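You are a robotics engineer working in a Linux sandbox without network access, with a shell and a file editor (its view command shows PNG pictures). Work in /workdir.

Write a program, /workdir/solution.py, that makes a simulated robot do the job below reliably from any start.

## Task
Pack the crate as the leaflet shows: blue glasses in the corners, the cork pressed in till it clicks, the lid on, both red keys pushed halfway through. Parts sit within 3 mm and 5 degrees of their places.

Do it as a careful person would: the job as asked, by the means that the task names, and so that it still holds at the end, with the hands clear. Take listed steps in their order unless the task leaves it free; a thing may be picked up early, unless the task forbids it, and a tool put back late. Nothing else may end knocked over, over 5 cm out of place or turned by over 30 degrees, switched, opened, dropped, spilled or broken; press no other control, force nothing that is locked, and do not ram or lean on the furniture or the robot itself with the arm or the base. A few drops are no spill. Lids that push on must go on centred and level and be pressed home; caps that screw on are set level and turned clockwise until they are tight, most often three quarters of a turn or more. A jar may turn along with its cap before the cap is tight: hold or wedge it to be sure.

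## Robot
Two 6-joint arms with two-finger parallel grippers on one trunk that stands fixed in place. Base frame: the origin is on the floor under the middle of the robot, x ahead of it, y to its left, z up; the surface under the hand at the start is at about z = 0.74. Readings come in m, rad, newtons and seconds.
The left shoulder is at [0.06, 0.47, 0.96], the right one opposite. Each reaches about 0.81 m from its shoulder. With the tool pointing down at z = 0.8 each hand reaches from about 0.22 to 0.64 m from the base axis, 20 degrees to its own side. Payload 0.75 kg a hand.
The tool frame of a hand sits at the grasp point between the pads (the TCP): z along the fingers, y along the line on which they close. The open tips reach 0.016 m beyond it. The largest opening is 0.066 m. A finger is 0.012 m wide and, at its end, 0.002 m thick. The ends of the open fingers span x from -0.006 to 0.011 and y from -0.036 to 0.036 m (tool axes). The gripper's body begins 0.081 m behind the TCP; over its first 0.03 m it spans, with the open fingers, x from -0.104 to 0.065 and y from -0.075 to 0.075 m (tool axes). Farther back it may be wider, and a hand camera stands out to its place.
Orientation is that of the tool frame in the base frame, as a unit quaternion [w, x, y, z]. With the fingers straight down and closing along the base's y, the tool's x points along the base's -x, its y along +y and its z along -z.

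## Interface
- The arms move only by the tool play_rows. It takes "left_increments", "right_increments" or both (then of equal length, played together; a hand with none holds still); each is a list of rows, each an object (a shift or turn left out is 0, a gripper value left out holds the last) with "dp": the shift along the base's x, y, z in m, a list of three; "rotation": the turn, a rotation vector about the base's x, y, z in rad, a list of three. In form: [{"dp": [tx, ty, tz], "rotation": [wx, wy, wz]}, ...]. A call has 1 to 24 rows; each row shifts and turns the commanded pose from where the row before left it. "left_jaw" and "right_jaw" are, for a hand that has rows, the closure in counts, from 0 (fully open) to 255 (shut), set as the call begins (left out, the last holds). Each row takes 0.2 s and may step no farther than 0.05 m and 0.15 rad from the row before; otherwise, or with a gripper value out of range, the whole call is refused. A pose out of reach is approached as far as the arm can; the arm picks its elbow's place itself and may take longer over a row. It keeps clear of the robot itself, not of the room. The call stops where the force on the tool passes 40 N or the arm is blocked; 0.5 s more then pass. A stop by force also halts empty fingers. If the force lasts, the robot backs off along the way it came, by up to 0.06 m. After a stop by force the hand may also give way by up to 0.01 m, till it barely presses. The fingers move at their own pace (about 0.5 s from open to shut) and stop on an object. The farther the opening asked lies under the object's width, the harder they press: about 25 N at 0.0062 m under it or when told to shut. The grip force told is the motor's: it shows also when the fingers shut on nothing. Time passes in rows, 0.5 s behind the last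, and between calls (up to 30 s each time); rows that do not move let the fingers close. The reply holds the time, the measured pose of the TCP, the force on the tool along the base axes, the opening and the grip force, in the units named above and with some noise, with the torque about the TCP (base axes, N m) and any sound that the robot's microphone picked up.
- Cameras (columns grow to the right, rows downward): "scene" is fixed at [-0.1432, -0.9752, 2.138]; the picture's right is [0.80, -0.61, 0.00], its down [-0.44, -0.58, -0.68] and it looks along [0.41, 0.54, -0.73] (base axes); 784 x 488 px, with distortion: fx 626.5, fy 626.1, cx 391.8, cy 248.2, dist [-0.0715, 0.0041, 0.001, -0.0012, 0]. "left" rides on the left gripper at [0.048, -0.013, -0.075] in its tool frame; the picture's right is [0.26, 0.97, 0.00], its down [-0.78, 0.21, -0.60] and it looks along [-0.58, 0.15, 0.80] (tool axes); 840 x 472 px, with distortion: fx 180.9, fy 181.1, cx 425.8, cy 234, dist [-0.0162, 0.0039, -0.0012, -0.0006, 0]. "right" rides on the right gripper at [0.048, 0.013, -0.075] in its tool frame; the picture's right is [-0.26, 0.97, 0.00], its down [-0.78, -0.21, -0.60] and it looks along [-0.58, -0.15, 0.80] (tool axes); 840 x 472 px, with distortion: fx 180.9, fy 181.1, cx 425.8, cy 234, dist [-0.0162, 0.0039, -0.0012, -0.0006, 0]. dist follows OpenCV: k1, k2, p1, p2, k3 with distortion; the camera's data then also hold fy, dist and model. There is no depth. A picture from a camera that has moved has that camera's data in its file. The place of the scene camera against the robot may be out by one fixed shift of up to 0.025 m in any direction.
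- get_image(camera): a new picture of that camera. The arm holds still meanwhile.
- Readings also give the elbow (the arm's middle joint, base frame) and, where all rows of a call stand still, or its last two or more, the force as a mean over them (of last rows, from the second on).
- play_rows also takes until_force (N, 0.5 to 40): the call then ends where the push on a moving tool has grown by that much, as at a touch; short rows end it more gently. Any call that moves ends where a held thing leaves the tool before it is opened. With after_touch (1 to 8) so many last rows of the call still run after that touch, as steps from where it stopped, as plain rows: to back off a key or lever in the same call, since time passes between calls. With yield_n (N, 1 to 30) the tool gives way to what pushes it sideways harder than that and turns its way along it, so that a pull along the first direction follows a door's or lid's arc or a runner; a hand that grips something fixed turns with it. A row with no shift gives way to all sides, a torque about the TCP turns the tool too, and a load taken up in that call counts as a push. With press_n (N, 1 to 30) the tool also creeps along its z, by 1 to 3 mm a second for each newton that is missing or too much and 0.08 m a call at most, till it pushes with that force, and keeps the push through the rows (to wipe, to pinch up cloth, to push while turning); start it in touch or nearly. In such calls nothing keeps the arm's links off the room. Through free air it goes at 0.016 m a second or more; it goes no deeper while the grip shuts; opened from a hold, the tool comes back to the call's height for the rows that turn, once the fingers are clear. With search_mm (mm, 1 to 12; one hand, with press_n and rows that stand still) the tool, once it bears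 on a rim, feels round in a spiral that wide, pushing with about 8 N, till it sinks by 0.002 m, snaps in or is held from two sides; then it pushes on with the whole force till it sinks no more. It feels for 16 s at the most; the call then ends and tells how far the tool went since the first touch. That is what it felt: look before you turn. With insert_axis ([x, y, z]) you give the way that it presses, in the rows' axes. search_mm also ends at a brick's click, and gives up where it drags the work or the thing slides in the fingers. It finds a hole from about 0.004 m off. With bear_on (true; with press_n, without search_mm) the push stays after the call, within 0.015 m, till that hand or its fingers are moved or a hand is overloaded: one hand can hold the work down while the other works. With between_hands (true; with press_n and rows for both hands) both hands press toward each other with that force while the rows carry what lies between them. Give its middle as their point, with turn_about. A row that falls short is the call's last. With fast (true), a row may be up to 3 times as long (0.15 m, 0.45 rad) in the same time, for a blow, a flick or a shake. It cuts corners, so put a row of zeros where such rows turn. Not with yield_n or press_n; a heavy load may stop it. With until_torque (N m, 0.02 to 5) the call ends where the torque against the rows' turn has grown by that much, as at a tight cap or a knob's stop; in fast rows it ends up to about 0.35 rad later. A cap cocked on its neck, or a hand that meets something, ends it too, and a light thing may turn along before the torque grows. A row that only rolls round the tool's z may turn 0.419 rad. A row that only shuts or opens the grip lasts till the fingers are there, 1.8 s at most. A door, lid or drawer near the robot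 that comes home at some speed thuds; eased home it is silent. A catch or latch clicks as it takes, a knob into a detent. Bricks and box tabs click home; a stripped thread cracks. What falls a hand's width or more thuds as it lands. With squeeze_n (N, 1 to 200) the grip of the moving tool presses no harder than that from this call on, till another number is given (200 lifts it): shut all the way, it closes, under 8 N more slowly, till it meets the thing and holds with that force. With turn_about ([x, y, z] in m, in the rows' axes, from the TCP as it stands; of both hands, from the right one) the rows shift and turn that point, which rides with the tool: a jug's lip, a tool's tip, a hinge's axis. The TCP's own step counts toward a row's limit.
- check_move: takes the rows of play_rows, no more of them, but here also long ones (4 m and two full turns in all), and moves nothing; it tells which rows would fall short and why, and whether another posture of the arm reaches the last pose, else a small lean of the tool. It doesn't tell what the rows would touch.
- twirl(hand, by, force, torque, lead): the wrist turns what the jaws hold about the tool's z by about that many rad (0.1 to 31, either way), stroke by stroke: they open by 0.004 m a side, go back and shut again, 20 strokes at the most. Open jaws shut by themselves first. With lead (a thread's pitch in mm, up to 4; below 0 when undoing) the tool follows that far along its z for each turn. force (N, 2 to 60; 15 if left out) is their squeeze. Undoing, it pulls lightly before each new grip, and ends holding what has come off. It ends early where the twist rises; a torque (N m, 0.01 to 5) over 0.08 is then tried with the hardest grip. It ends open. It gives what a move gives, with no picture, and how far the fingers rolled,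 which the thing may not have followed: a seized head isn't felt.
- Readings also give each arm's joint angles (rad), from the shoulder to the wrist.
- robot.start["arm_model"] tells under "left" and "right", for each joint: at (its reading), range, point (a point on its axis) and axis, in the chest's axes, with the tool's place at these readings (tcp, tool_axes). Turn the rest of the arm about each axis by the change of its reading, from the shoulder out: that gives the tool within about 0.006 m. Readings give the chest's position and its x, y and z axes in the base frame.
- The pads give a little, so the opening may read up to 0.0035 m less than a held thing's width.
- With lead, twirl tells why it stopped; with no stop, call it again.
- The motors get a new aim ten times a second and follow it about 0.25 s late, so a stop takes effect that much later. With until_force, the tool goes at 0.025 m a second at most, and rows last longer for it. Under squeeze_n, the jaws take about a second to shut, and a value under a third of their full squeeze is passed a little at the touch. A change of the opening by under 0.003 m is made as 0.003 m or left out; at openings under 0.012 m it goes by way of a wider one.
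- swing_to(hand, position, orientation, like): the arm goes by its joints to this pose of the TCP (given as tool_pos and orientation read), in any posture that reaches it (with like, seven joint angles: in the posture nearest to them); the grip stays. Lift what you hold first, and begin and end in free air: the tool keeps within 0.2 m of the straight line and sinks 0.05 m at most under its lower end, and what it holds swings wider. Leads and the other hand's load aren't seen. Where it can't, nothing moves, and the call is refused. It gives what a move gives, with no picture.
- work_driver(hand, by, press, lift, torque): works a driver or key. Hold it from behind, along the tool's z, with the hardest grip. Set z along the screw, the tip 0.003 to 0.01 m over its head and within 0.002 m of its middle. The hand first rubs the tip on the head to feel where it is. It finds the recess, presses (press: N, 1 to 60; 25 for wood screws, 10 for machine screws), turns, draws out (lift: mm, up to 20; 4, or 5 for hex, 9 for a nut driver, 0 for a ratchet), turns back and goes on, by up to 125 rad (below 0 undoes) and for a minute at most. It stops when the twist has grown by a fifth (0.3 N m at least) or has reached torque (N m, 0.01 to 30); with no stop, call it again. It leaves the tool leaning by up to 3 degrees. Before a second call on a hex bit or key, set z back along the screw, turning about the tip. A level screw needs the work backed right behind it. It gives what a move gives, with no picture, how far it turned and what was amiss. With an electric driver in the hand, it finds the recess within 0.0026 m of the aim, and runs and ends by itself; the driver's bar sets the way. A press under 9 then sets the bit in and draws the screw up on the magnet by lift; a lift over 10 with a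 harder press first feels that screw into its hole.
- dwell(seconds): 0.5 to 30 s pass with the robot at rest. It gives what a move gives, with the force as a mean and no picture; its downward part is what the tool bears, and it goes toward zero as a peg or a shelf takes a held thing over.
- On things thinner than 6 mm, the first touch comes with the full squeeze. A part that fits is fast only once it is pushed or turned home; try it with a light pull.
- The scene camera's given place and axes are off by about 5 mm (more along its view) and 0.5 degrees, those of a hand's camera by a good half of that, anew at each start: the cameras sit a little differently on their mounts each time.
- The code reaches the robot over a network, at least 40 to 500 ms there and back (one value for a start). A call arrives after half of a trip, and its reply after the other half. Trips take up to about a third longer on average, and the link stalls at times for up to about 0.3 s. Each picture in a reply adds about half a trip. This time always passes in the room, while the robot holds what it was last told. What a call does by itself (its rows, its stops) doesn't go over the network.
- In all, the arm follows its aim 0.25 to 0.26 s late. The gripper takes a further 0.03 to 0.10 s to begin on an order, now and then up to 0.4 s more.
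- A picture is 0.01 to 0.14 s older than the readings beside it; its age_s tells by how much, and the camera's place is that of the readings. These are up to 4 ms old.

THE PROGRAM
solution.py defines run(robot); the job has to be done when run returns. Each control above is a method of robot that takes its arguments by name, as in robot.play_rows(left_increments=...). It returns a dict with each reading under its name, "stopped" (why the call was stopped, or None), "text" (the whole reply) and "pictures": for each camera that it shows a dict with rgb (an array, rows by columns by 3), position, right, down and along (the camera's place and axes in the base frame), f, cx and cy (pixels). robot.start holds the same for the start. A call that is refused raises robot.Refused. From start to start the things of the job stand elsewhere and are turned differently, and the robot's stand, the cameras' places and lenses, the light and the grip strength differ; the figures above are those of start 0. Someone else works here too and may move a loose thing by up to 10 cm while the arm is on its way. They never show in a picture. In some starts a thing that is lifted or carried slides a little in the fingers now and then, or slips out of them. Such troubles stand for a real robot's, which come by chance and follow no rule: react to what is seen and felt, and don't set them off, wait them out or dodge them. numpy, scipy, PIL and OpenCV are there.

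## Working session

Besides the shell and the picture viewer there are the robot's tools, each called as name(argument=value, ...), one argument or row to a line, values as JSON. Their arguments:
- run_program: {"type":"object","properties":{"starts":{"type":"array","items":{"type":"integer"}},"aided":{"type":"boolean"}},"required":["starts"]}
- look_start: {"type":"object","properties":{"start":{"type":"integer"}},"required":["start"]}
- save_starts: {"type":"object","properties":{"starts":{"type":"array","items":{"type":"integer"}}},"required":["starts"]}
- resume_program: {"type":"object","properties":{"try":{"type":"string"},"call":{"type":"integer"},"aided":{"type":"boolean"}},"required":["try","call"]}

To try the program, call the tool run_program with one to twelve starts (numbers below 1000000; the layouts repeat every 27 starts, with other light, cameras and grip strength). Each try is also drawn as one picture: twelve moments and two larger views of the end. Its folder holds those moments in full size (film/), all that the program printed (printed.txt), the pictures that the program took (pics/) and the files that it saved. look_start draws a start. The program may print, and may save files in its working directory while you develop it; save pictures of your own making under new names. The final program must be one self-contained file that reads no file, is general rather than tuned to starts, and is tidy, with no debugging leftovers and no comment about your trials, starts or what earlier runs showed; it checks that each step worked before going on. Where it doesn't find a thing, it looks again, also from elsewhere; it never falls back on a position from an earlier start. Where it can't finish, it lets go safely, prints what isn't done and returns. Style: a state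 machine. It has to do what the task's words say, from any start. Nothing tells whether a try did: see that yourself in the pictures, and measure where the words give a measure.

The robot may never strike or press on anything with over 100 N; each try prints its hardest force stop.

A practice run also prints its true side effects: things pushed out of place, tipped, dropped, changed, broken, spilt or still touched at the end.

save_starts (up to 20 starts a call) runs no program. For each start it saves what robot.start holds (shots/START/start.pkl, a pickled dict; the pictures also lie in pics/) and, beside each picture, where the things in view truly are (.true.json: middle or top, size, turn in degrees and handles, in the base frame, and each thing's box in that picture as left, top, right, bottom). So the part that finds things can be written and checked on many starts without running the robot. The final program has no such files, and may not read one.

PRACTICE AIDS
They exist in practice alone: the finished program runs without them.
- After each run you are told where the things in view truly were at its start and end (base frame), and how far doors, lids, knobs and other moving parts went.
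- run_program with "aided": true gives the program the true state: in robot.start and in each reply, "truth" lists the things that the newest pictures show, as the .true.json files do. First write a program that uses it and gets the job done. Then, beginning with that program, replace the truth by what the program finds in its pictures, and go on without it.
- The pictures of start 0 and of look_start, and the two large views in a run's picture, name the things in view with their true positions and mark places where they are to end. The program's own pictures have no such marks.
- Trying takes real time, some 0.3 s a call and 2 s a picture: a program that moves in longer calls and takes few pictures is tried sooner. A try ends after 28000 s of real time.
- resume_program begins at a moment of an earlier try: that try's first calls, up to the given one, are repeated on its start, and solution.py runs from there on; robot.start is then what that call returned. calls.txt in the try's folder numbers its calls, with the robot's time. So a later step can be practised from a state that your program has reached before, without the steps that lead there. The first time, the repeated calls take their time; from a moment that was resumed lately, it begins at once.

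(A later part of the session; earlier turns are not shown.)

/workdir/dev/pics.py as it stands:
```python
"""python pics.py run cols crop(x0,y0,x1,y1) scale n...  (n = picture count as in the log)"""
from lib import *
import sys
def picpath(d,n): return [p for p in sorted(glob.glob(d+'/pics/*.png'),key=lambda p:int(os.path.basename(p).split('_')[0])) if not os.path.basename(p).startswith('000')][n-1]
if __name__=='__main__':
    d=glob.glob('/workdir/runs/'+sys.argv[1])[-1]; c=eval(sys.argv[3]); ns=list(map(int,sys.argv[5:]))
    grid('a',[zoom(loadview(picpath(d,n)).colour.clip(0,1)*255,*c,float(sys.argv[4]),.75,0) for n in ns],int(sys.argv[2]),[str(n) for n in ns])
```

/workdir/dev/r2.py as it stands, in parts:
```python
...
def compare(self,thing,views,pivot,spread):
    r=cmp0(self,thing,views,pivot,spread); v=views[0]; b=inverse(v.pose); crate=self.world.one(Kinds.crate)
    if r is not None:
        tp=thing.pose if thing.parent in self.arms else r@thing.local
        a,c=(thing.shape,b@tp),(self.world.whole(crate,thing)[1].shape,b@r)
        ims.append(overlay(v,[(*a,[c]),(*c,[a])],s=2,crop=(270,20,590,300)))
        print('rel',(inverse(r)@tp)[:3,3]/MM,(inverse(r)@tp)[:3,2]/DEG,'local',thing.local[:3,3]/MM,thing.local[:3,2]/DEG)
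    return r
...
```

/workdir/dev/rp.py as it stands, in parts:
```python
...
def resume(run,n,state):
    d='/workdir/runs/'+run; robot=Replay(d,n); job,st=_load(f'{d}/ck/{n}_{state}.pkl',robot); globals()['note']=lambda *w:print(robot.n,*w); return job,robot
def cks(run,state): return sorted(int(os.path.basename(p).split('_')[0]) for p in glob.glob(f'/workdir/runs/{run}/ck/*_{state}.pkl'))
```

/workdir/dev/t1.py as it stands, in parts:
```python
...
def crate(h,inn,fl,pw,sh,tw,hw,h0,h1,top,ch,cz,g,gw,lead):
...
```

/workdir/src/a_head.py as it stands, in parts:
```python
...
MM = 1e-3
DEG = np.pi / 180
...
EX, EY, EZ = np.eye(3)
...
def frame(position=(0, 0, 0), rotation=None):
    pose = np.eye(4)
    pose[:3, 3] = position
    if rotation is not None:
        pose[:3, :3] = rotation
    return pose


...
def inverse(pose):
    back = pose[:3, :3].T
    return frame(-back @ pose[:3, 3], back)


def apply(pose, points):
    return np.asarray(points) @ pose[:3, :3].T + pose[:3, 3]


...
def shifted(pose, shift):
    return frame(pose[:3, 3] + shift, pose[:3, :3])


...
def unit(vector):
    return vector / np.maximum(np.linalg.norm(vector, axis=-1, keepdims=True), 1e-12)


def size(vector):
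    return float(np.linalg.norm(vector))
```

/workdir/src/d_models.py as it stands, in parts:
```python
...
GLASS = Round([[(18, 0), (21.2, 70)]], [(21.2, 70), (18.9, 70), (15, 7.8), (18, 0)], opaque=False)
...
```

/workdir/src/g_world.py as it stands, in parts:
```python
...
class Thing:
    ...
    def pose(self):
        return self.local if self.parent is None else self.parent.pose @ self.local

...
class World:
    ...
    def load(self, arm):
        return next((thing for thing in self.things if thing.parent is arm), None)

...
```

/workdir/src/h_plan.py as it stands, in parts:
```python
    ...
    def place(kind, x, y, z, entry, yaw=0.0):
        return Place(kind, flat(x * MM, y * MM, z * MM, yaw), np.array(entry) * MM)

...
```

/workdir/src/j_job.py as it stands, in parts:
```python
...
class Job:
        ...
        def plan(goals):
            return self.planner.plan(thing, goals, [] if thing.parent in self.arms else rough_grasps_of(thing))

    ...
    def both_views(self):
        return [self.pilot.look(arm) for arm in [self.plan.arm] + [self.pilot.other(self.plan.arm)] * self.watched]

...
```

View /workdir/v/a.png

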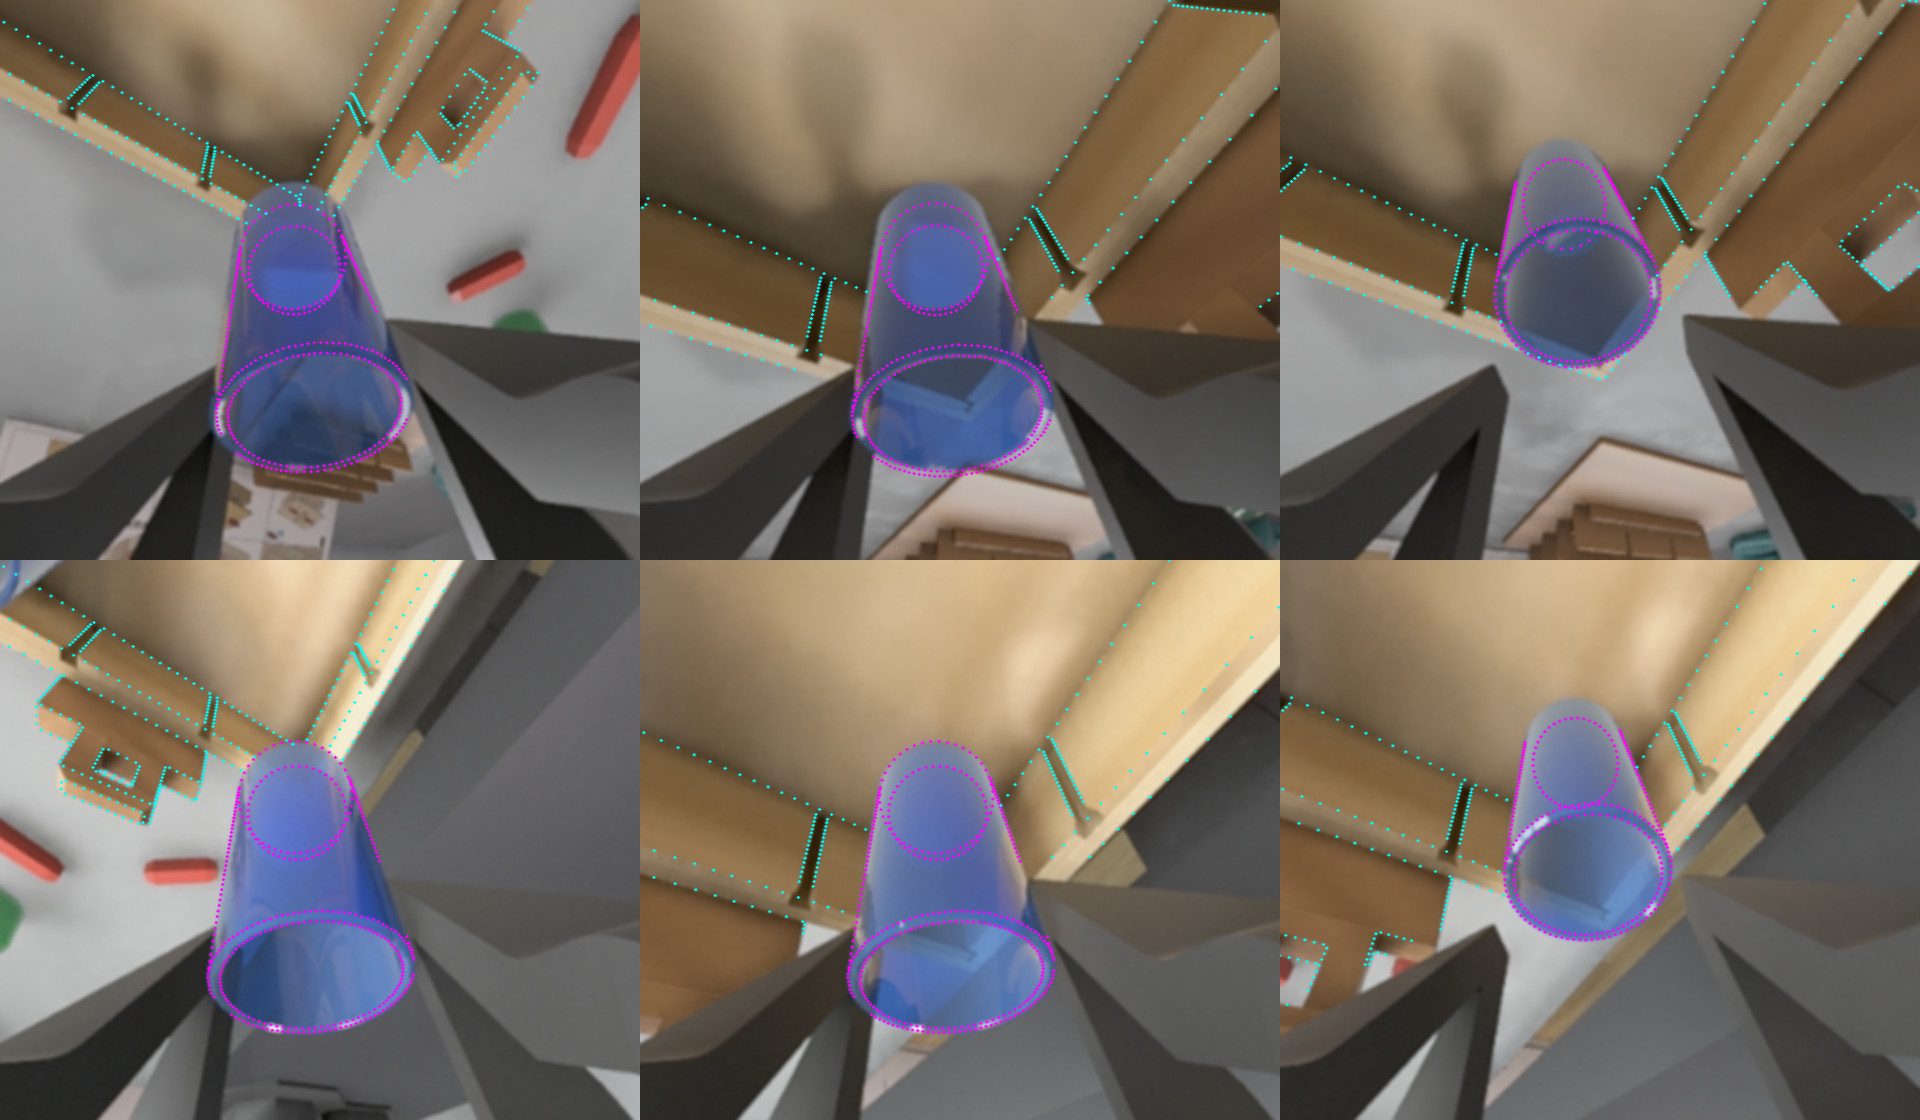

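```bash
cd /workdir/dev && cat > g3.py <<'EOF'
"""collects check states of glasses with truth into a cache"""
from rp import *
import rp,sys,re
def cases(pats,word='glass'):
    for d in sorted(sum((glob.glob('/workdir/runs/'+a) for a in pats),[])):
        if not os.path.exists(d+'/log.txt'): continue
        run=d.split('/')[-1]; lines=open(d+'/log.txt').read().split('\n'); C=cks(run,'check')
        for i,l in enumerate(lines):
            if 'TRUE' in l and word in l and 'check' in lines[i-1] and word in lines[i-1]:
                n=max(c for c in C if c<int(l[:4])); true=np.array(re.findall(r'-?\d+\.\d',l)[:2],float)
                job,robot=resume(run,n,'check'); rp.note=lambda *w:0
                if size(true*MM-job.plan.place.pose[:2,3])>.012: continue
                yield run,n,job,job.both_views(),true
if __name__=='__main__':
    out=[]
    for run,n,job,views,true in cases(sys.argv[1:]):
        thing=job.plan.thing; c0,l0=job.crate.local,thing.local; row=[]
        for name,sp,dz in (('now',[1.5*MM]*2+[.8*MM]+[DEG]*3,0),('fix',[1.5*MM]*2+[.1*MM]+[.15*DEG]*3,0),('fix-1',[1.5*MM]*2+[.1*MM]+[.15*DEG]*3,-.9)):
            job.crate.local,thing.local=c0,shifted(l0,dz*MM*EZ)
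            r=job.scout.compare(thing,views,frame(thing.middle),np.array(sp))
            m=apply(thing.local,GLASS.middle)/MM
            A=(inverse(job.crate.pose)@job.plan.arm.pose)[:2,1]; A=unit(A); A=np.array([[A[1],-A[0]],A])
            row+=[*(m[:2]-true),*(A@(m[:2]-true)),m[2]-42.5]
        out.append((run,n,job.plan.thing.kind.name,job.plan.place.pose[:2,3]/MM,row))
    pickle.dump(out,open('/tmp/g3.pkl','wb'))
    R=np.array([o[4] for o in out]).reshape(len(out),-1,5); print(len(R))
    for k in range(R.shape[1]):
        print('mean',R[:,k].mean(0),'sd',R[:,k].std(0),'rms',np.sqrt((R[:,k,:2]**2).sum(1).mean()),'max',np.sort(np.linalg.norm(R[:,k,:2],axis=1))[-4:])
EOF
timeout 570 python g3.py '016*' '017*' '018_start6[01]'
```

```text
  compare 72/143 79/416 [-1.22  0.71 -0.97 -0.37  0.31  0.03] [-0.    0.49  0.13 -0.11  0.04  0.03] [0. 0. 0. 0. 0. 0.]
  compare 70/160 79/416 [-1.32  0.49 -0.09 -0.1   0.05  0.  ] [-0.    0.49  0.13 -0.11  0.04  0.03] [0. 0. 0. 0. 0. 0.]
  compare 71/143 79/417 [-1.09  0.8  -0.01 -0.17  0.09  0.  ] [-0.    0.49  0.13 -0.11  0.03  0.03] [0. 0. 0. 0. 0. 0.]
  compare 74/163 78/521 [-1.62 -0.11 -1.38 -0.42  0.07 -0.25] [-0.7   0.33 -1.   -0.03 -0.36  0.03] [0. 0. 0. 0. 0. 0.]
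  compare 71/166 78/521 [-1.71 -0.47 -0.2  -0.14  0.02 -0.01] [-0.7   0.33 -1.   -0.02 -0.36  0.02] [0. 0. 0. 0. 0. 0.]
  compare 73/163 78/521 [-1.64 -0.17 -0.08 -0.18  0.03 -0.01] [-0.7   0.33 -1.   -0.02 -0.36  0.02] [0. 0. 0. 0. 0. 0.]
  compare 75/141 79/608 [-1.37  0.64 -1.47 -0.81 -1.84 -0.02] [-0.44 -0.11 -0.4   0.21  0.1   0.03] [0. 0. 0. 0. 0. 0.]
  compare 69/160 79/607 [-2.93  1.47 -0.1   0.19  0.04 -0.  ] [-0.44 -0.11 -0.41  0.21  0.1   0.03] [0. 0. 0. 0. 0. 0.]
  compare 69/153 79/608 [-2.51  1.4  -0.03  0.23 -0.12 -0.  ] [-0.44 -0.1  -0.4   0.2   0.1   0.03] [0. 0. 0. 0. 0. 0.]
  compare 68/143 81/414 [ 1.26  0.51 -0.37 -0.46  0.25 -0.01] [ 0.13 -0.11  0.62 -0.18 -0.01 -0.01] [0. 0. 0. 0. 0. 0.]
  compare 68/143 81/414 [ 1.26  0.49 -0.03 -0.16  0.13 -0.  ] [ 0.13 -0.11  0.62 -0.19 -0.   -0.01] [0. 0. 0. 0. 0. 0.]
  compare 69/143 81/414 [ 1.42  0.93  0.05 -0.21  0.1   0.  ] [ 0.13 -0.11  0.62 -0.19 -0.   -0.01] [0. 0. 0. 0. 0. 0.]
  compare 73/170 79/694 [ 0.93 -0.03  0.33  0.08  0.19 -0.16] [ 0.57 -0.15  0.36 -0.01  0.1   0.02] [0. 0. 0. 0. 0. 0.]
  compare 70/148 79/695 [ 1.1   0.04  0.05  0.05  0.08 -0.  ] [ 0.57 -0.15  0.36 -0.01  0.1   0.02] [0. 0. 0. 0. 0. 0.]
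  compare 69/146 79/695 [1.39 0.2  0.14 0.04 0.11 0.  ] [ 0.57 -0.15  0.36 -0.01  0.1   0.02] [0. 0. 0. 0. 0. 0.]
  compare 67/146 79/579 [ 0.32 -0.28 -0.64  0.93 -1.87  0.3 ] [ 0.16 -0.1   0.15 -0.02  0.04  0.01] [0. 0. 0. 0. 0. 0.]
  compare 60/158 79/580 [-0.66 -0.92 -0.1  -0.19 -0.06  0.01] [ 0.16 -0.1   0.14 -0.02  0.05  0.  ] [0. 0. 0. 0. 0. 0.]
  compare 62/140 79/580 [-0.32 -0.64 -0.04  0.02 -0.17  0.01] [ 0.16 -0.1   0.14 -0.02  0.04  0.01] [0. 0. 0. 0. 0. 0.]
  compare 67/139 79/600 [ 1.32  0.97 -0.65  0.98  0.73 -0.14] [ 0.19 -0.05  0.22  0.14 -0.04 -0.03] [0. 0. 0. 0. 0. 0.]
  compare 65/163 79/600 [ 1.52  0.24 -0.07 -0.    0.12 -0.  ] [ 0.18 -0.05  0.23  0.14 -0.03 -0.03] [0. 0. 0. 0. 0. 0.]
  compare 65/139 79/600 [ 1.52  0.55  0.01  0.09  0.22 -0.  ] [ 0.19 -0.05  0.23  0.14 -0.02 -0.04] [0. 0. 0. 0. 0. 0.]
  compare 73/147 79/491 [ 1.25  1.75  0.01 -0.23 -0.13 -0.04] [ 0.16  0.04  0.69 -0.23  0.01  0.  ] [0. 0. 0. 0. 0. 0.]
  compare 72/147 79/491 [ 1.18  1.85  0.   -0.07 -0.03 -0.  ] [ 0.16  0.04  0.69 -0.23  0.01  0.  ] [0. 0. 0. 0. 0. 0.]
  compare 70/146 79/491 [ 0.97  2.2   0.15 -0.11 -0.04 -0.  ] [ 0.16  0.04  0.69 -0.23  0.01  0.  ] [0. 0. 0. 0. 0. 0.]
  compare 69/146 79/442 [ 1.3   0.83 -0.56 -0.21 -0.09  0.17] [-0.02  0.16  0.64  0.12  0.01 -0.01] [0. 0. 0. 0. 0. 0.]
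  compare 68/146 79/442 [ 1.26  0.74 -0.06  0.01 -0.05 -0.  ] [-0.02  0.16  0.64  0.12  0.01 -0.01] [0. 0. 0. 0. 0. 0.]
  compare 69/146 79/442 [ 1.33  1.05  0.02 -0.05 -0.04  0.  ] [-0.02  0.16  0.64  0.12  0.01 -0.01] [0. 0. 0. 0. 0. 0.]
  compare 75/148 80/456 [-0.23 -0.02  0.13  0.16  0.4  -0.03] [-0.31 -0.26  0.61  0.23 -0.25 -0.  ] [0. 0. 0. 0. 0. 0.]
  compare 74/144 80/456 [-0.11 -0.13  0.01  0.07  0.22 -0.  ] [-0.31 -0.26  0.61  0.23 -0.25 -0.  ] [0. 0. 0. 0. 0. 0.]
  compare 74/140 80/457 [ 0.11 -0.59  0.11  0.09  0.19 -0.  ] [-0.31 -0.26  0.61  0.22 -0.25 -0.  ] [0. 0. 0. 0. 0. 0.]
  compare 66/145 79/409 [ 0.85 -0.43 -0.81 -0.82  0.   -0.08] [-0.34  0.11  0.16 -0.11 -0.14  0.04] [0. 0. 0. 0. 0. 0.]
  compare 64/146 79/409 [ 0.8  -0.45 -0.14 -0.22 -0.03 -0.  ] [-0.34  0.11  0.16 -0.1  -0.14  0.04] [0. 0. 0. 0. 0. 0.]
  compare 65/148 79/409 [ 0.89  0.05 -0.01 -0.16 -0.   -0.  ] [-0.34  0.11  0.16 -0.1  -0.14  0.04] [0. 0. 0. 0. 0. 0.]
  compare 72/171 76/683 [ 0.41 -0.86 -0.6  -0.18 -0.04  0.04] [-0.18  0.35 -0.38 -0.13 -0.    0.13] [0. 0. 0. 0. 0. 0.]
  compare 71/172 76/682 [ 0.23 -0.92 -0.09 -0.07 -0.04  0.  ] [-0.19  0.35 -0.39 -0.13 -0.    0.12] [0. 0. 0. 0. 0. 0.]
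  compare 70/146 76/683 [ 0.57 -0.77  0.02 -0.08 -0.06  0.  ] [-0.19  0.35 -0.39 -0.14 -0.    0.12] [0. 0. 0. 0. 0. 0.]
  compare 67/153 77/599 [-1.5  -0.94 -1.01  0.03 -1.69  0.24] [ 0.47 -0.07  0.13 -0.1   0.25  0.  ] [0. 0. 0. 0. 0. 0.]
  compare 63/167 77/598 [-3.14 -1.22 -0.01 -0.13  0.13 -0.  ] [ 0.47 -0.07  0.12 -0.1   0.25  0.  ] [0. 0. 0. 0. 0. 0.]
  compare 58/145 77/599 [-2.49 -1.11  0.01 -0.14 -0.06  0.  ] [ 0.47 -0.07  0.12 -0.1   0.26  0.  ] [0. 0. 0. 0. 0. 0.]
  compare 69/147 77/542 [ 0.78 -0.98 -1.36 -0.87 -1.45 -0.04] [-0.12 -0.2  -0.19  0.13  0.13 -0.  ] [0. 0. 0. 0. 0. 0.]
  compare 65/173 77/541 [-0.52 -0.07 -0.16  0.34  0.06  0.  ] [-0.12 -0.2  -0.19  0.13  0.13 -0.  ] [0. 0. 0. 0. 0. 0.]
  compare 67/147 77/542 [-0.13 -0.25 -0.06  0.23 -0.1   0.  ] [-0.12 -0.2  -0.19  0.13  0.13 -0.  ] [0. 0. 0. 0. 0. 0.]
  compare 62/155 76/385 [ 1.51  1.1  -0.78 -0.93  0.3  -0.23] [-0.   -0.24  0.18  0.24 -0.18  0.01] [0. 0. 0. 0. 0. 0.]
  compare 58/157 76/384 [ 1.51  1.09 -0.12 -0.33  0.07 -0.01] [-0.   -0.24  0.18  0.24 -0.18  0.01] [0. 0. 0. 0. 0. 0.]
  compare 61/155 76/385 [ 1.6   1.49  0.01 -0.31  0.11 -0.01] [-0.   -0.24  0.18  0.24 -0.18  0.01] [0. 0. 0. 0. 0. 0.]
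  compare 63/175 74/666 [ 0.91 -0.69 -0.48  0.01 -0.16 -0.04] [-0.   -0.07 -0.21 -0.07  0.    0.08] [0. 0. 0. 0. 0. 0.]
  compare 63/176 74/666 [ 0.74 -0.77 -0.06 -0.   -0.06 -0.  ] [-0.   -0.07 -0.21 -0.07  0.    0.08] [0. 0. 0. 0. 0. 0.]
  compare 64/151 74/666 [ 1.03 -0.62  0.03  0.04 -0.09 -0.  ] [ 0.   -0.07 -0.21 -0.07 -0.    0.09] [0. 0. 0. 0. 0. 0.]
  compare 64/180 73/483 [ 0.71  0.49  2.06  0.78 -1.22 -0.06] [-0.21 -0.37  0.43 -0.11  0.03  0.01] [0. 0. 0. 0. 0. 0.]
  compare 61/154 73/487 [-0.16 -0.01 -0.05 -0.3  -0.05  0.  ] [-0.21 -0.37  0.44 -0.11  0.03  0.01] [0. 0. 0. 0. 0. 0.]
  compare 63/152 73/488 [ 0.01  0.06  0.05 -0.3  -0.05  0.  ] [-0.21 -0.37  0.44 -0.11  0.02  0.01] [0. 0. 0. 0. 0. 0.]
  compare 65/157 78/676 [ 1.26  1.18 -1.14  1.68  0.34  0.32] [-0.3  -0.01  0.03  0.05 -0.21  0.11] [0. 0. 0. 0. 0. 0.]
  compare 58/180 78/675 [ 1.3  -0.17 -0.09 -0.27  0.02  0.01] [-0.31 -0.    0.04  0.05 -0.22  0.11] [0. 0. 0. 0. 0. 0.]
  compare 61/156 78/677 [ 1.35  0.27 -0.05  0.1   0.04  0.  ] [-0.3  -0.01  0.03  0.05 -0.22  0.11] [0. 0. 0. 0. 0. 0.]
  compare 71/158 76/460 [ 1.91  1.08 -0.37 -0.11 -0.22 -0.08] [-0.1  -0.43 -0.07  0.04 -0.03  0.03] [0. 0. 0. 0. 0. 0.]
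  compare 72/176 76/460 [ 1.97  0.94 -0.07 -0.09 -0.13 -0.  ] [-0.1  -0.43 -0.06  0.03 -0.03  0.03] [0. 0. 0. 0. 0. 0.]
  compare 70/153 76/460 [ 1.77  1.27  0.12 -0.08 -0.16  0.  ] [-0.1  -0.43 -0.07  0.04 -0.03  0.03] [0. 0. 0. 0. 0. 0.]
  compare 65/150 79/439 [ 1.64  0.22 -0.93 -0.42  0.19  0.03] [-0.12 -0.1   0.61  0.05 -0.27 -0.01] [0. 0. 0. 0. 0. 0.]
  compare 64/150 79/438 [ 1.65  0.14 -0.09 -0.11  0.02  0.  ] [-0.12 -0.1   0.62  0.06 -0.27 -0.01] [0. 0. 0. 0. 0. 0.]
  compare 65/150 79/439 [ 1.71  0.38 -0.01 -0.13  0.05  0.  ] [-0.12 -0.1   0.62  0.05 -0.27 -0.01] [0. 0. 0. 0. 0. 0.]
  compare 71/165 76/429 [-0.34  0.98 -0.56  0.57  0.21 -0.13] [-0.15  0.17 -0.44  0.06 -0.11  0.05] [0. 0. 0. 0. 0. 0.]
  compare 70/166 76/429 [-0.43  1.07 -0.06  0.22  0.05 -0.  ] [-0.15  0.17 -0.43  0.06 -0.11  0.04] [0. 0. 0. 0. 0. 0.]
  compare 68/147 76/429 [-0.22  0.72  0.05  0.22  0.09 -0.01] [-0.15  0.17 -0.44  0.06 -0.11  0.05] [0. 0. 0. 0. 0. 0.]
  compare 67/138 79/437 [-0.89 -0.93 -0.42 -0.81  0.31 -0.03] [ 0.11  0.01  0.58  0.35 -0.08 -0.03] [0. 0. 0. 0. 0. 0.]
  compare 66/138 79/436 [-0.84 -0.82 -0.05 -0.25  0.07 -0.  ] [ 0.11  0.02  0.58  0.35 -0.08 -0.03] [0. 0. 0. 0. 0. 0.]
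  compare 67/138 79/437 [-0.77 -0.29  0.05 -0.22  0.1  -0.  ] [ 0.11  0.01  0.58  0.36 -0.09 -0.03] [0. 0. 0. 0. 0. 0.]
  compare 69/166 78/704 [ 0.13 -0.52  0.97  0.11  0.34  0.31] [ 0.45 -0.32  0.54  0.21  0.15  0.  ] [0. 0. 0. 0. 0. 0.]
  compare 69/142 78/705 [ 0.5  -0.28  0.14  0.1   0.16  0.  ] [ 0.45 -0.32  0.54  0.2   0.15  0.  ] [0. 0. 0. 0. 0. 0.]
  compare 65/141 78/705 [ 0.81 -0.12  0.19  0.12  0.21  0.  ] [ 0.45 -0.32  0.54  0.2   0.15  0.  ] [0. 0. 0. 0. 0. 0.]
  compare 64/170 78/605 [-0.5   0.08  0.23 -1.01 -1.33  0.16] [ 0.51 -0.04 -0.01  0.3   0.09 -0.03] [0. 0. 0. 0. 0. 0.]
  compare 61/169 78/606 [-1.31  0.74  0.04  0.13 -0.    0.  ] [ 0.51 -0.04 -0.01  0.3   0.09 -0.03] [0. 0. 0. 0. 0. 0.]
  compare 60/144 78/607 [-1.08  0.75  0.04  0.19 -0.07 -0.  ] [ 0.51 -0.04 -0.01  0.3   0.09 -0.03] [0. 0. 0. 0. 0. 0.]
  compare 67/141 77/622 [-0.42 -1.8  -0.33  0.32  0.8   0.1 ] [ 0.5  -0.15  0.67  0.22  0.19 -0.03] [0. 0. 0. 0. 0. 0.]
  compare 65/141 77/621 [-0.19 -1.96 -0.03  0.13  0.19  0.  ] [ 0.5  -0.15  0.67  0.22  0.18 -0.03] [0. 0. 0. 0. 0. 0.]
  compare 66/140 77/622 [-0.14 -1.76  0.04  0.13  0.22  0.  ] [ 0.5  -0.15  0.68  0.22  0.2  -0.03] [0. 0. 0. 0. 0. 0.]
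  compare 70/127 77/470 [-0.51 -1.88  0.32 -0.27 -0.18 -0.01] [ 0.41 -0.19  0.61  0.28  0.17 -0.07] [0. 0. 0. 0. 0. 0.]
  compare 69/125 77/472 [-0.65 -1.65  0.04 -0.1  -0.06  0.  ] [ 0.4  -0.19  0.61  0.28  0.17 -0.07] [0. 0. 0. 0. 0. 0.]
  compare 68/123 77/472 [-0.88 -1.3   0.11 -0.1  -0.11 -0.  ] [ 0.4  -0.19  0.61  0.28  0.16 -0.07] [0. 0. 0. 0. 0. 0.]
  compare 68/143 79/450 [-0.57 -1.03 -0.13 -0.25  0.31 -0.22] [ 0.35 -0.22  0.65  0.15 -0.01 -0.1 ] [0. 0. 0. 0. 0. 0.]
  compare 67/143 79/450 [-0.52 -0.99 -0.01 -0.08  0.11 -0.01] [ 0.35 -0.22  0.65  0.15 -0.01 -0.1 ] [0. 0. 0. 0. 0. 0.]
  compare 67/142 79/450 [-0.47 -0.68  0.07 -0.09  0.11 -0.01] [ 0.35 -0.22  0.65  0.15 -0.01 -0.1 ] [0. 0. 0. 0. 0. 0.]
  compare 73/165 78/444 [ 1.66 -0.65  0.69  0.33  0.56  0.06] [ 0.15 -0.25  0.59  0.09  0.1  -0.05] [0. 0. 0. 0. 0. 0.]
  compare 70/145 78/444 [ 1.99 -1.06  0.1   0.18  0.28  0.  ] [ 0.15 -0.25  0.6   0.1   0.11 -0.05] [0. 0. 0. 0. 0. 0.]
  compare 67/144 78/444 [ 2.15 -1.43  0.14  0.28  0.3  -0.  ] [ 0.15 -0.25  0.6   0.1   0.11 -0.05] [0. 0. 0. 0. 0. 0.]
  compare 72/43 72/547 [-1.   -3.15 -0.65  0.72  0.6   0.17] [ 0.36 -0.07  0.43  0.18  0.1  -0.06] [0. 0. 0. 0. 0. 0.]
  compare 73/41 72/547 [-0.67 -4.35 -0.01  0.02  0.04  0.  ] [ 0.36 -0.07  0.43  0.18  0.1  -0.06] [0. 0. 0. 0. 0. 0.]
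  compare 73/41 72/547 [-0.75 -3.59 -0.01  0.01  0.05  0.  ] [ 0.36 -0.07  0.43  0.18  0.1  -0.06] [0. 0. 0. 0. 0. 0.]
  compare 65/70 72/572 [-1.23 -0.88  1.49  1.34  0.73  0.05] [ 0.35 -0.26  0.63  0.21  0.11 -0.08] [0. 0. 0. 0. 0. 0.]
  compare 65/65 72/574 [-1.15 -1.13 -0.01 -0.04  0.04 -0.  ] [ 0.35 -0.26  0.64  0.21  0.11 -0.08] [0. 0. 0. 0. 0. 0.]
  compare 57/62 72/579 [-0.38 -5.47 -0.05 -0.03  0.02 -0.01] [ 0.35 -0.26  0.63  0.21  0.11 -0.08] [0. 0. 0. 0. 0. 0.]
  compare 68/178 72/390 [-0.05 -0.46 -0.53  0.1   0.58  0.13] [-0.23 -0.24 -0.84 -0.24 -0.1  -0.02] [0. 0. 0. 0. 0. 0.]
  compare 67/178 73/389 [-0.1  -0.38 -0.08 -0.    0.24  0.  ] [-0.23 -0.24 -0.85 -0.25 -0.1  -0.02] [0. 0. 0. 0. 0. 0.]
  compare 67/165 72/390 [ 0.18 -0.63  0.06  0.07  0.26 -0.  ] [-0.23 -0.24 -0.84 -0.24 -0.1  -0.02] [0. 0. 0. 0. 0. 0.]
  compare 68/146 76/304 [-0.41 -0.82  0.33 -0.21  0.81  0.11] [ 0.55 -0.1   0.97  0.06  0.13 -0.06] [0. 0. 0. 0. 0. 0.]
  compare 66/145 76/304 [-0.04 -0.61  0.05 -0.02  0.24  0.  ] [ 0.56 -0.11  0.98  0.05  0.11 -0.06] [0. 0. 0. 0. 0. 0.]
  compare 65/142 76/307 [ 0.22 -0.43  0.14 -0.03  0.27  0.  ] [ 0.54 -0.1   1.01  0.05  0.14 -0.05] [0. 0. 0. 0. 0. 0.]
  compare 70/145 78/422 [ 0.92  1.98 -0.36 -0.64 -0.11  0.16] [-0.38 -0.08  0.38  0.18 -0.3  -0.  ] [0. 0. 0. 0. 0. 0.]
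  compare 68/145 78/422 [ 0.88  2.02 -0.06 -0.25 -0.05  0.  ] [-0.38 -0.08  0.38  0.18 -0.3  -0.  ] [0. 0. 0. 0. 0. 0.]
  compare 68/147 78/422 [ 0.99  2.51  0.07 -0.2  -0.04  0.  ] [-0.38 -0.08  0.38  0.18 -0.3  -0.  ] [0. 0. 0. 0. 0. 0.]
  compare 70/168 77/646 [ 0.56  0.3  -0.09 -0.01 -0.42 -0.33] [ 0.17  0.32 -0.3  -0.15  0.09 -0.  ] [0. 0. 0. 0. 0. 0.]
  compare 69/168 77/646 [ 0.34  0.34 -0.    0.06 -0.09 -0.01] [ 0.17  0.32 -0.3  -0.15  0.09 -0.  ] [0. 0. 0. 0. 0. 0.]
  compare 66/146 77/647 [ 0.76  0.3   0.1  -0.01 -0.15 -0.01] [ 0.17  0.32 -0.3  -0.15  0.09 -0.  ] [0. 0. 0. 0. 0. 0.]
  compare 64/152 77/589 [ 0.53  0.32 -1.09  0.44 -1.44 -0.25] [-0.25 -0.12 -0.32 -0.05  0.3   0.03] [0. 0. 0. 0. 0. 0.]
  compare 61/170 77/585 [-0.55 -0.23 -0.1  -0.21 -0.06 -0.  ] [-0.25 -0.12 -0.32 -0.05  0.31  0.02] [0. 0. 0. 0. 0. 0.]
  compare 58/151 77/590 [-0.06  0.04 -0.04 -0.04 -0.36 -0.  ] [-0.25 -0.12 -0.31 -0.05  0.3   0.03] [0. 0. 0. 0. 0. 0.]
  compare 67/159 78/558 [ 1.88  2.46 -1.12  0.8  -0.25  0.13] [ 0.09 -0.01 -0.61  0.05 -0.26  0.03] [0. 0. 0. 0. 0. 0.]
  compare 64/173 78/557 [ 1.59  1.88 -0.15  0.14  0.02  0.  ] [ 0.09 -0.01 -0.61  0.05 -0.26  0.03] [0. 0. 0. 0. 0. 0.]
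  compare 65/169 78/558 [ 1.7   2.09 -0.04  0.14  0.02  0.  ] [ 0.09 -0.01 -0.61  0.05 -0.26  0.03] [0. 0. 0. 0. 0. 0.]
  compare 74/147 77/473 [ 0.22  1.91 -0.31 -0.25 -0.38 -0.11] [-0.09  0.06 -0.04  0.08 -0.08 -0.  ] [0. 0. 0. 0. 0. 0.]
  compare 75/167 77/474 [ 0.19  1.93 -0.05 -0.03 -0.08 -0.  ] [-0.09  0.07 -0.03  0.07 -0.08 -0.  ] [0. 0. 0. 0. 0. 0.]
  compare 73/147 77/473 [-0.03  2.23  0.11 -0.12 -0.16 -0.  ] [-0.09  0.06 -0.04  0.08 -0.08 -0.  ] [0. 0. 0. 0. 0. 0.]
  compare 69/136 77/488 [-0.7  -4.81 -1.09 -0.49  0.34 -0.04] [ 0.    0.32 -0.03  0.1  -0.35  0.  ] [0. 0. 0. 0. 0. 0.]
  compare 65/141 77/485 [-0.69 -4.91 -0.09 -0.15  0.07  0.  ] [ 0.01  0.32 -0.03  0.1  -0.34  0.01] [0. 0. 0. 0. 0. 0.]
  compare 67/136 77/488 [-0.61 -4.67 -0.03 -0.16  0.12  0.  ] [ 0.    0.32 -0.04  0.11 -0.34  0.01] [0. 0. 0. 0. 0. 0.]
  compare 65/148 79/455 [ 1.34  1.86 -0.46 -0.33  0.05  0.16] [-0.21  0.35  0.37 -0.05 -0.33  0.03] [0. 0. 0. 0. 0. 0.]
  compare 65/148 79/455 [ 1.34  1.84 -0.07 -0.1   0.    0.  ] [-0.21  0.35  0.37 -0.05 -0.34  0.03] [0. 0. 0. 0. 0. 0.]
  compare 66/147 79/455 [ 1.44  2.17  0.04 -0.1   0.03  0.  ] [-0.21  0.35  0.37 -0.05 -0.33  0.03] [0. 0. 0. 0. 0. 0.]
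  compare 73/162 78/441 [-0.94 -0.37 -0.36  0.27  0.39 -0.05] [-0.22  0.07 -0.59 -0.08 -0.04  0.  ] [0. 0. 0. 0. 0. 0.]
  compare 73/163 78/441 [-0.96 -0.31 -0.05  0.1   0.18 -0.  ] [-0.22  0.07 -0.59 -0.09 -0.04  0.  ] [0. 0. 0. 0. 0. 0.]
  compare 71/149 78/442 [-0.75 -0.7   0.07  0.12  0.2   0.  ] [-0.22  0.07 -0.6  -0.09 -0.04  0.  ] [0. 0. 0. 0. 0. 0.]
  compare 68/158 78/426 [-1.24  0.93  0.27 -0.84 -0.01  0.1 ] [ 0.35 -0.14  0.47  0.16  0.3  -0.05] [0. 0. 0. 0. 0. 0.]
  compare 67/151 78/426 [-1.22  1.42  0.05 -0.23  0.05  0.  ] [ 0.35 -0.14  0.47  0.16  0.3  -0.05] [0. 0. 0. 0. 0. 0.]
  compare 67/147 78/427 [-1.13  1.85  0.18 -0.24  0.1  -0.  ] [ 0.36 -0.14  0.46  0.17  0.3  -0.05] [0. 0. 0. 0. 0. 0.]
  compare 65/148 78/673 [ 0.75  0.29 -1.07  0.22 -0.17 -0.14] [ 0.06 -0.26  0.34 -0.04 -0.01 -0.  ] [0. 0. 0. 0. 0. 0.]
  compare 62/149 78/671 [ 0.63  0.46 -0.14  0.08 -0.07 -0.  ] [ 0.07 -0.26  0.34 -0.04 -0.01 -0.  ] [0. 0. 0. 0. 0. 0.]
  compare 65/148 78/672 [ 0.7   0.28 -0.04  0.09 -0.07 -0.  ] [ 0.06 -0.26  0.34 -0.04 -0.01 -0.  ] [0. 0. 0. 0. 0. 0.]
  compare 71/148 80/643 [ 0.27  0.21  0.62 -0.35  0.57  0.14] [ 0.15 -0.01  1.   -0.03  0.05  0.02] [0. 0. 0. 0. 0. 0.]
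  compare 69/146 80/643 [ 0.86  0.37  0.08 -0.04 -0.    0.  ] [ 0.15 -0.01  1.   -0.03  0.05  0.02] [0. 0. 0. 0. 0. 0.]
  compare 66/146 80/644 [ 1.17  0.38  0.18 -0.02 -0.    0.  ] [ 0.14 -0.01  1.01 -0.03  0.05  0.02] [0. 0. 0. 0. 0. 0.]
  compare 70/143 79/422 [ 1.46  0.16 -0.72 -0.66  0.11 -0.01] [ 0.38 -0.03 -0.26  0.26  0.25  0.01] [0. 0. 0. 0. 0. 0.]
  compare 71/162 79/421 [ 1.39  0.04 -0.12 -0.27 -0.01 -0.  ] [ 0.38 -0.03 -0.26  0.26  0.25  0.01] [0. 0. 0. 0. 0. 0.]
  compare 69/143 79/422 [ 1.56  0.46  0.02 -0.24  0.02 -0.  ] [ 0.38 -0.04 -0.26  0.26  0.25  0.01] [0. 0. 0. 0. 0. 0.]
  compare 75/167 80/704 [ 0.65 -0.42 -0.27 -0.27  0.05  0.03] [-0.29  0.16  0.04 -0.03 -0.13  0.04] [0. 0. 0. 0. 0. 0.]
  compare 75/167 81/703 [ 0.59 -0.41 -0.04 -0.12  0.01  0.  ] [-0.29  0.16  0.04 -0.03 -0.13  0.04] [0. 0. 0. 0. 0. 0.]
  compare 72/142 80/705 [ 0.94 -0.19  0.08 -0.08 -0.05  0.  ] [-0.29  0.16  0.04 -0.03 -0.13  0.04] [0. 0. 0. 0. 0. 0.]
  compare 68/150 80/598 [-0.05  0.91 -0.43  0.8  -0.16  0.18] [-0.67  0.06 -0.04  0.2  -0.24  0.04] [0. 0. 0. 0. 0. 0.]
  compare 68/166 80/597 [-0.42  0.63 -0.04  0.19  0.17  0.  ] [-0.67  0.06 -0.04  0.2  -0.24  0.04] [0. 0. 0. 0. 0. 0.]
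  compare 68/141 80/598 [-0.02  0.61  0.05  0.26 -0.01  0.  ] [-0.67  0.06 -0.04  0.2  -0.24  0.04] [0. 0. 0. 0. 0. 0.]
  compare 68/142 80/588 [ 1.66  0.84 -0.24  1.21  0.05 -0.13] [-0.29  0.3   0.74 -0.14 -0.13 -0.  ] [0. 0. 0. 0. 0. 0.]
  compare 66/142 80/588 [ 1.6   0.18 -0.04  0.12  0.06 -0.  ] [-0.29  0.3   0.74 -0.14 -0.13 -0.  ] [0. 0. 0. 0. 0. 0.]
  compare 66/141 80/588 [ 1.7   0.42  0.06  0.11  0.06 -0.  ] [-0.29  0.3   0.74 -0.14 -0.13 -0.  ] [0. 0. 0. 0. 0. 0.]
  compare 68/148 74/497 [ 0.33 -0.34  1.19  0.64  0.04 -0.07] [ 0.14  0.07  1.69  0.09 -0.05  0.  ] [0. 0. 0. 0. 0. 0.]
  compare 66/142 74/497 [ 0.44 -0.89  0.15  0.24 -0.01  0.  ] [ 0.14  0.07  1.69  0.09 -0.05  0.  ] [0. 0. 0. 0. 0. 0.]
  compare 63/141 73/500 [ 0.52 -1.19  0.22  0.24 -0.    0.  ] [ 0.14  0.07  1.69  0.09 -0.05  0.01] [0. 0. 0. 0. 0. 0.]
  compare 73/152 78/483 [ 1.9   1.4  -0.72 -0.17 -0.17  0.23] [ 0.17 -0.04 -0.46  0.07  0.25  0.02] [0. 0. 0. 0. 0. 0.]
  compare 73/166 78/483 [ 2.05  1.15 -0.13 -0.05 -0.05  0.  ] [ 0.17 -0.04 -0.46  0.07  0.25  0.02] [0. 0. 0. 0. 0. 0.]
  compare 74/145 78/484 [ 1.82  1.53  0.02 -0.09 -0.11  0.  ] [ 0.16 -0.04 -0.45  0.07  0.25  0.01] [0. 0. 0. 0. 0. 0.]
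  compare 71/162 78/448 [ 2.25 -0.25 -0.21 -0.25  0.02  0.14] [ 0.36  0.02 -0.05  0.04  0.33 -0.  ] [0. 0. 0. 0. 0. 0.]
  compare 71/162 78/448 [ 2.24 -0.24 -0.02 -0.1   0.02  0.  ] [ 0.36  0.02 -0.05  0.04  0.33 -0.  ] [0. 0. 0. 0. 0. 0.]
  compare 69/141 78/449 [ 2.34  0.1   0.06 -0.08 -0.01  0.  ] [ 0.36  0.02 -0.05  0.04  0.33 -0.  ] [0. 0. 0. 0. 0. 0.]
  compare 73/141 78/450 [-0.49  0.88 -0.06  0.1   0.34  0.16] [0.3  0.13 0.28 0.1  0.22 0.01] [0. 0. 0. 0. 0. 0.]
  compare 75/156 78/450 [-0.45  0.88 -0.    0.05  0.17  0.  ] [0.3  0.13 0.28 0.1  0.22 0.01] [0. 0. 0. 0. 0. 0.]
  compare 71/138 78/450 [-0.18  0.43  0.1  -0.03  0.15  0.01] [0.3  0.13 0.28 0.1  0.23 0.01] [0. 0. 0. 0. 0. 0.]
  compare 64/160 78/352 [-5.1  -1.66 -0.21  0.02 -0.32  0.07] [-0.12  0.04  0.77 -0.07 -0.17  0.  ] [0. 0. 0. 0. 0. 0.]
  compare 65/160 78/351 [-5.25 -1.74 -0.05 -0.   -0.12  0.  ] [-0.12  0.04  0.77 -0.07 -0.17  0.  ] [0. 0. 0. 0. 0. 0.]
  compare 64/160 77/355 [-4.99 -1.56  0.16 -0.01 -0.14 -0.  ] [-0.12  0.04  0.77 -0.07 -0.17  0.  ] [0. 0. 0. 0. 0. 0.]
  compare 67/151 74/360 [ 0.95  0.04 -0.29  0.94  0.02 -0.17] [-0.14  0.12  0.58 -0.02 -0.28 -0.06] [0. 0. 0. 0. 0. 0.]
  compare 65/153 73/360 [ 0.96 -0.18 -0.06  0.32  0.03 -0.01] [-0.15  0.12  0.6  -0.01 -0.27 -0.06] [0. 0. 0. 0. 0. 0.]
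  compare 65/150 74/360 [ 0.76 -0.53  0.08  0.25 -0.   -0.01] [-0.15  0.12  0.59 -0.01 -0.28 -0.06] [0. 0. 0. 0. 0. 0.]
  compare 63/162 76/259 [-3.08  0.14 -0.01 -0.17  0.04 -0.24] [ 0.4   0.63  0.99 -0.42  0.38 -0.07] [0. 0. 0. 0. 0. 0.]
  compare 63/162 76/259 [-3.09  0.18 -0.01 -0.07  0.06 -0.01] [ 0.4   0.63  0.99 -0.42  0.38 -0.07] [0. 0. 0. 0. 0. 0.]
  compare 61/160 76/260 [-3.3   0.5   0.22 -0.07  0.07 -0.  ] [ 0.42  0.64  1.   -0.43  0.38 -0.06] [0. 0. 0. 0. 0. 0.]
  compare 68/139 77/364 [ 0.33 -0.52 -0.98 -1.23  1.49  0.08] [-0.64 -0.39  0.93  0.09 -0.26 -0.03] [0. 0. 0. 0. 0. 0.]
  compare 65/140 77/364 [ 1.62  0.18 -0.09 -0.23 -0.34  0.01] [-0.64 -0.39  0.93  0.09 -0.26 -0.03] [0. 0. 0. 0. 0. 0.]
  compare 66/140 77/365 [ 1.43  0.01  0.01 -0.22 -0.32  0.  ] [-0.64 -0.39  0.94  0.09 -0.26 -0.03] [0. 0. 0. 0. 0. 0.]
  compare 68/165 78/355 [-3.61  0.12 -0.18 -0.57  0.25  0.07] [ 0.2  -0.07  0.72  0.06  0.47  0.05] [0. 0. 0. 0. 0. 0.]
  compare 69/168 78/355 [-3.53  0.16 -0.04 -0.34  0.12  0.  ] [ 0.2  -0.07  0.72  0.05  0.47  0.05] [0. 0. 0. 0. 0. 0.]
  compare 67/160 78/355 [-3.69  0.42  0.16 -0.3   0.11 -0.  ] [ 0.2  -0.07  0.72  0.05  0.47  0.05] [0. 0. 0. 0. 0. 0.]
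  compare 68/171 78/348 [-2.97 -0.61 -0.19 -0.62  0.31 -0.14] [ 0.57 -0.4   0.54  0.08  0.41 -0.02] [0. 0. 0. 0. 0. 0.]
  compare 68/180 78/348 [-2.87 -0.54 -0.04 -0.32  0.14 -0.  ] [ 0.56 -0.4   0.54  0.08  0.41 -0.01] [0. 0. 0. 0. 0. 0.]
  compare 66/160 78/348 [-3.04 -0.26  0.16 -0.28  0.15 -0.  ] [ 0.56 -0.4   0.54  0.08  0.41 -0.01] [0. 0. 0. 0. 0. 0.]
  compare 64/160 78/309 [-0.06  1.46 -1.12 -0.52  0.47 -0.18] [-0.38  0.46 -0.13 -0.26 -0.05  0.02] [0. 0. 0. 0. 0. 0.]
  compare 63/184 78/309 [-0.24  1.35 -0.22 -0.23  0.07 -0.01] [-0.38  0.46 -0.13 -0.26 -0.05  0.02] [0. 0. 0. 0. 0. 0.]
  compare 63/160 77/309 [ 0.04  1.55 -0.06 -0.26  0.17 -0.  ] [-0.38  0.46 -0.12 -0.26 -0.04  0.02] [0. 0. 0. 0. 0. 0.]
  compare 63/158 79/265 [-1.68  1.37 -1.47 -0.48 -0.06  0.02] [-0.1   0.34 -0.35 -0.54  0.05  0.03] [0. 0. 0. 0. 0. 0.]
  compare 62/184 79/263 [-1.36  1.07 -0.3  -0.11  0.09 -0.  ] [-0.1   0.33 -0.35 -0.55  0.04  0.03] [0. 0. 0. 0. 0. 0.]
  compare 64/173 79/265 [-1.54  1.33 -0.13 -0.17 -0.05  0.  ] [-0.09  0.34 -0.35 -0.55  0.05  0.03] [0. 0. 0. 0. 0. 0.]
  compare 62/148 77/299 [-3.9   0.74 -1.48  0.47 -0.38 -0.25] [-0.55  0.3  -0.61 -0.16 -0.2  -0.04] [0. 0. 0. 0. 0. 0.]
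  compare 62/173 77/299 [-4.72 -0.   -0.18 -0.13  0.05 -0.01] [-0.55  0.31 -0.61 -0.16 -0.2  -0.04] [0. 0. 0. 0. 0. 0.]
  compare 64/164 77/299 [-4.47  0.27 -0.07 -0.05  0.11 -0.01] [-0.55  0.3  -0.61 -0.15 -0.2  -0.04] [0. 0. 0. 0. 0. 0.]
  compare 68/153 78/226 [-0.83  1.99 -0.63 -0.35  0.05  0.15] [-0.26  0.62  0.2  -0.38 -0.11  0.04] [0. 0. 0. 0. 0. 0.]
  compare 67/178 78/226 [-0.86  1.77 -0.17 -0.14  0.02  0.  ] [-0.26  0.63  0.2  -0.38 -0.12  0.04] [0. 0. 0. 0. 0. 0.]
  compare 67/153 78/226 [-0.79  2.28  0.05 -0.14  0.05  0.  ] [-0.26  0.62  0.2  -0.38 -0.11  0.04] [0. 0. 0. 0. 0. 0.]
  compare 64/158 75/181 [-0.11  1.58 -1.34  0.08  0.1   0.01] [-0.26  0.49 -0.38 -0.09  0.01  0.07] [0. 0. 0. 0. 0. 0.]
  compare 65/182 76/180 [-0.56  1.26 -0.24 -0.    0.18 -0.  ] [-0.26  0.48 -0.38 -0.09  0.02  0.07] [0. 0. 0. 0. 0. 0.]
  compare 64/158 76/180 [-0.24  1.5  -0.09  0.08  0.08  0.  ] [-0.26  0.48 -0.38 -0.09  0.02  0.07] [0. 0. 0. 0. 0. 0.]
62
mean [ 0.21  0.14  0.2  -0.06 -0.55] sd [0.63 0.83 0.94 0.47 0.61] rms 1.071786586739354 max [1.89 1.92 2.18 4.09]
mean [ 0.1   0.03 -0.07 -0.01 -0.22] sd [0.45 0.77 0.76 0.48 0.54] rms 0.9004558719311716 max [1.4  1.48 1.83 4.36]
mean [ 0.24  0.13  0.23 -0.09 -1.01] sd [0.47 1.27 1.26 0.5  0.55] rms 1.3830871319958806 max [1.58 1.65 2.34 8.77]
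```

```bash
cd /workdir/dev && python pics.py 018_start60 4 0,0,840,472 0.56 9 10 11 12 13 14 15 16 && python - <<'EOF'
import pickle,numpy as np
for o in pickle.load(open('/tmp/g3.pkl','rb')):
    if np.hypot(*o[4][5:7])>1.3: print(o[:4],np.round(o[4],1))
EOF
```

```text
('017_start43', 331, 'blue glass', array([55., 55.])) [-0.4  1.7  1.7  0.4 -1.4 -0.4  1.8  1.8  0.4 -1.  -0.3  2.3  2.3  0.3
 -1.8]
('017_start43', 387, 'blue glass', array([ 55., -55.])) [ 1.8  0.5  1.8  0.5  0.6  1.   1.1  1.   1.1  0.4  1.2  1.1  1.2  1.1
 -0.5]
('017_start43', 648, 'orange glass', array([  0., -55.])) [ 0.6 -4.  -4.1 -0.6  1.1  0.7 -4.3 -4.3 -0.6 -0.4  1.4 -8.7 -8.7 -1.3
 -1.4]
('017_start43', 767, 'blue glass', array([-55., -55.])) [ 0.3 -1.4 -0.8 -1.3 -0.7  0.7 -1.2 -0.4 -1.4 -1.   1.  -1.1 -0.  -1.4
 -1.8]
```

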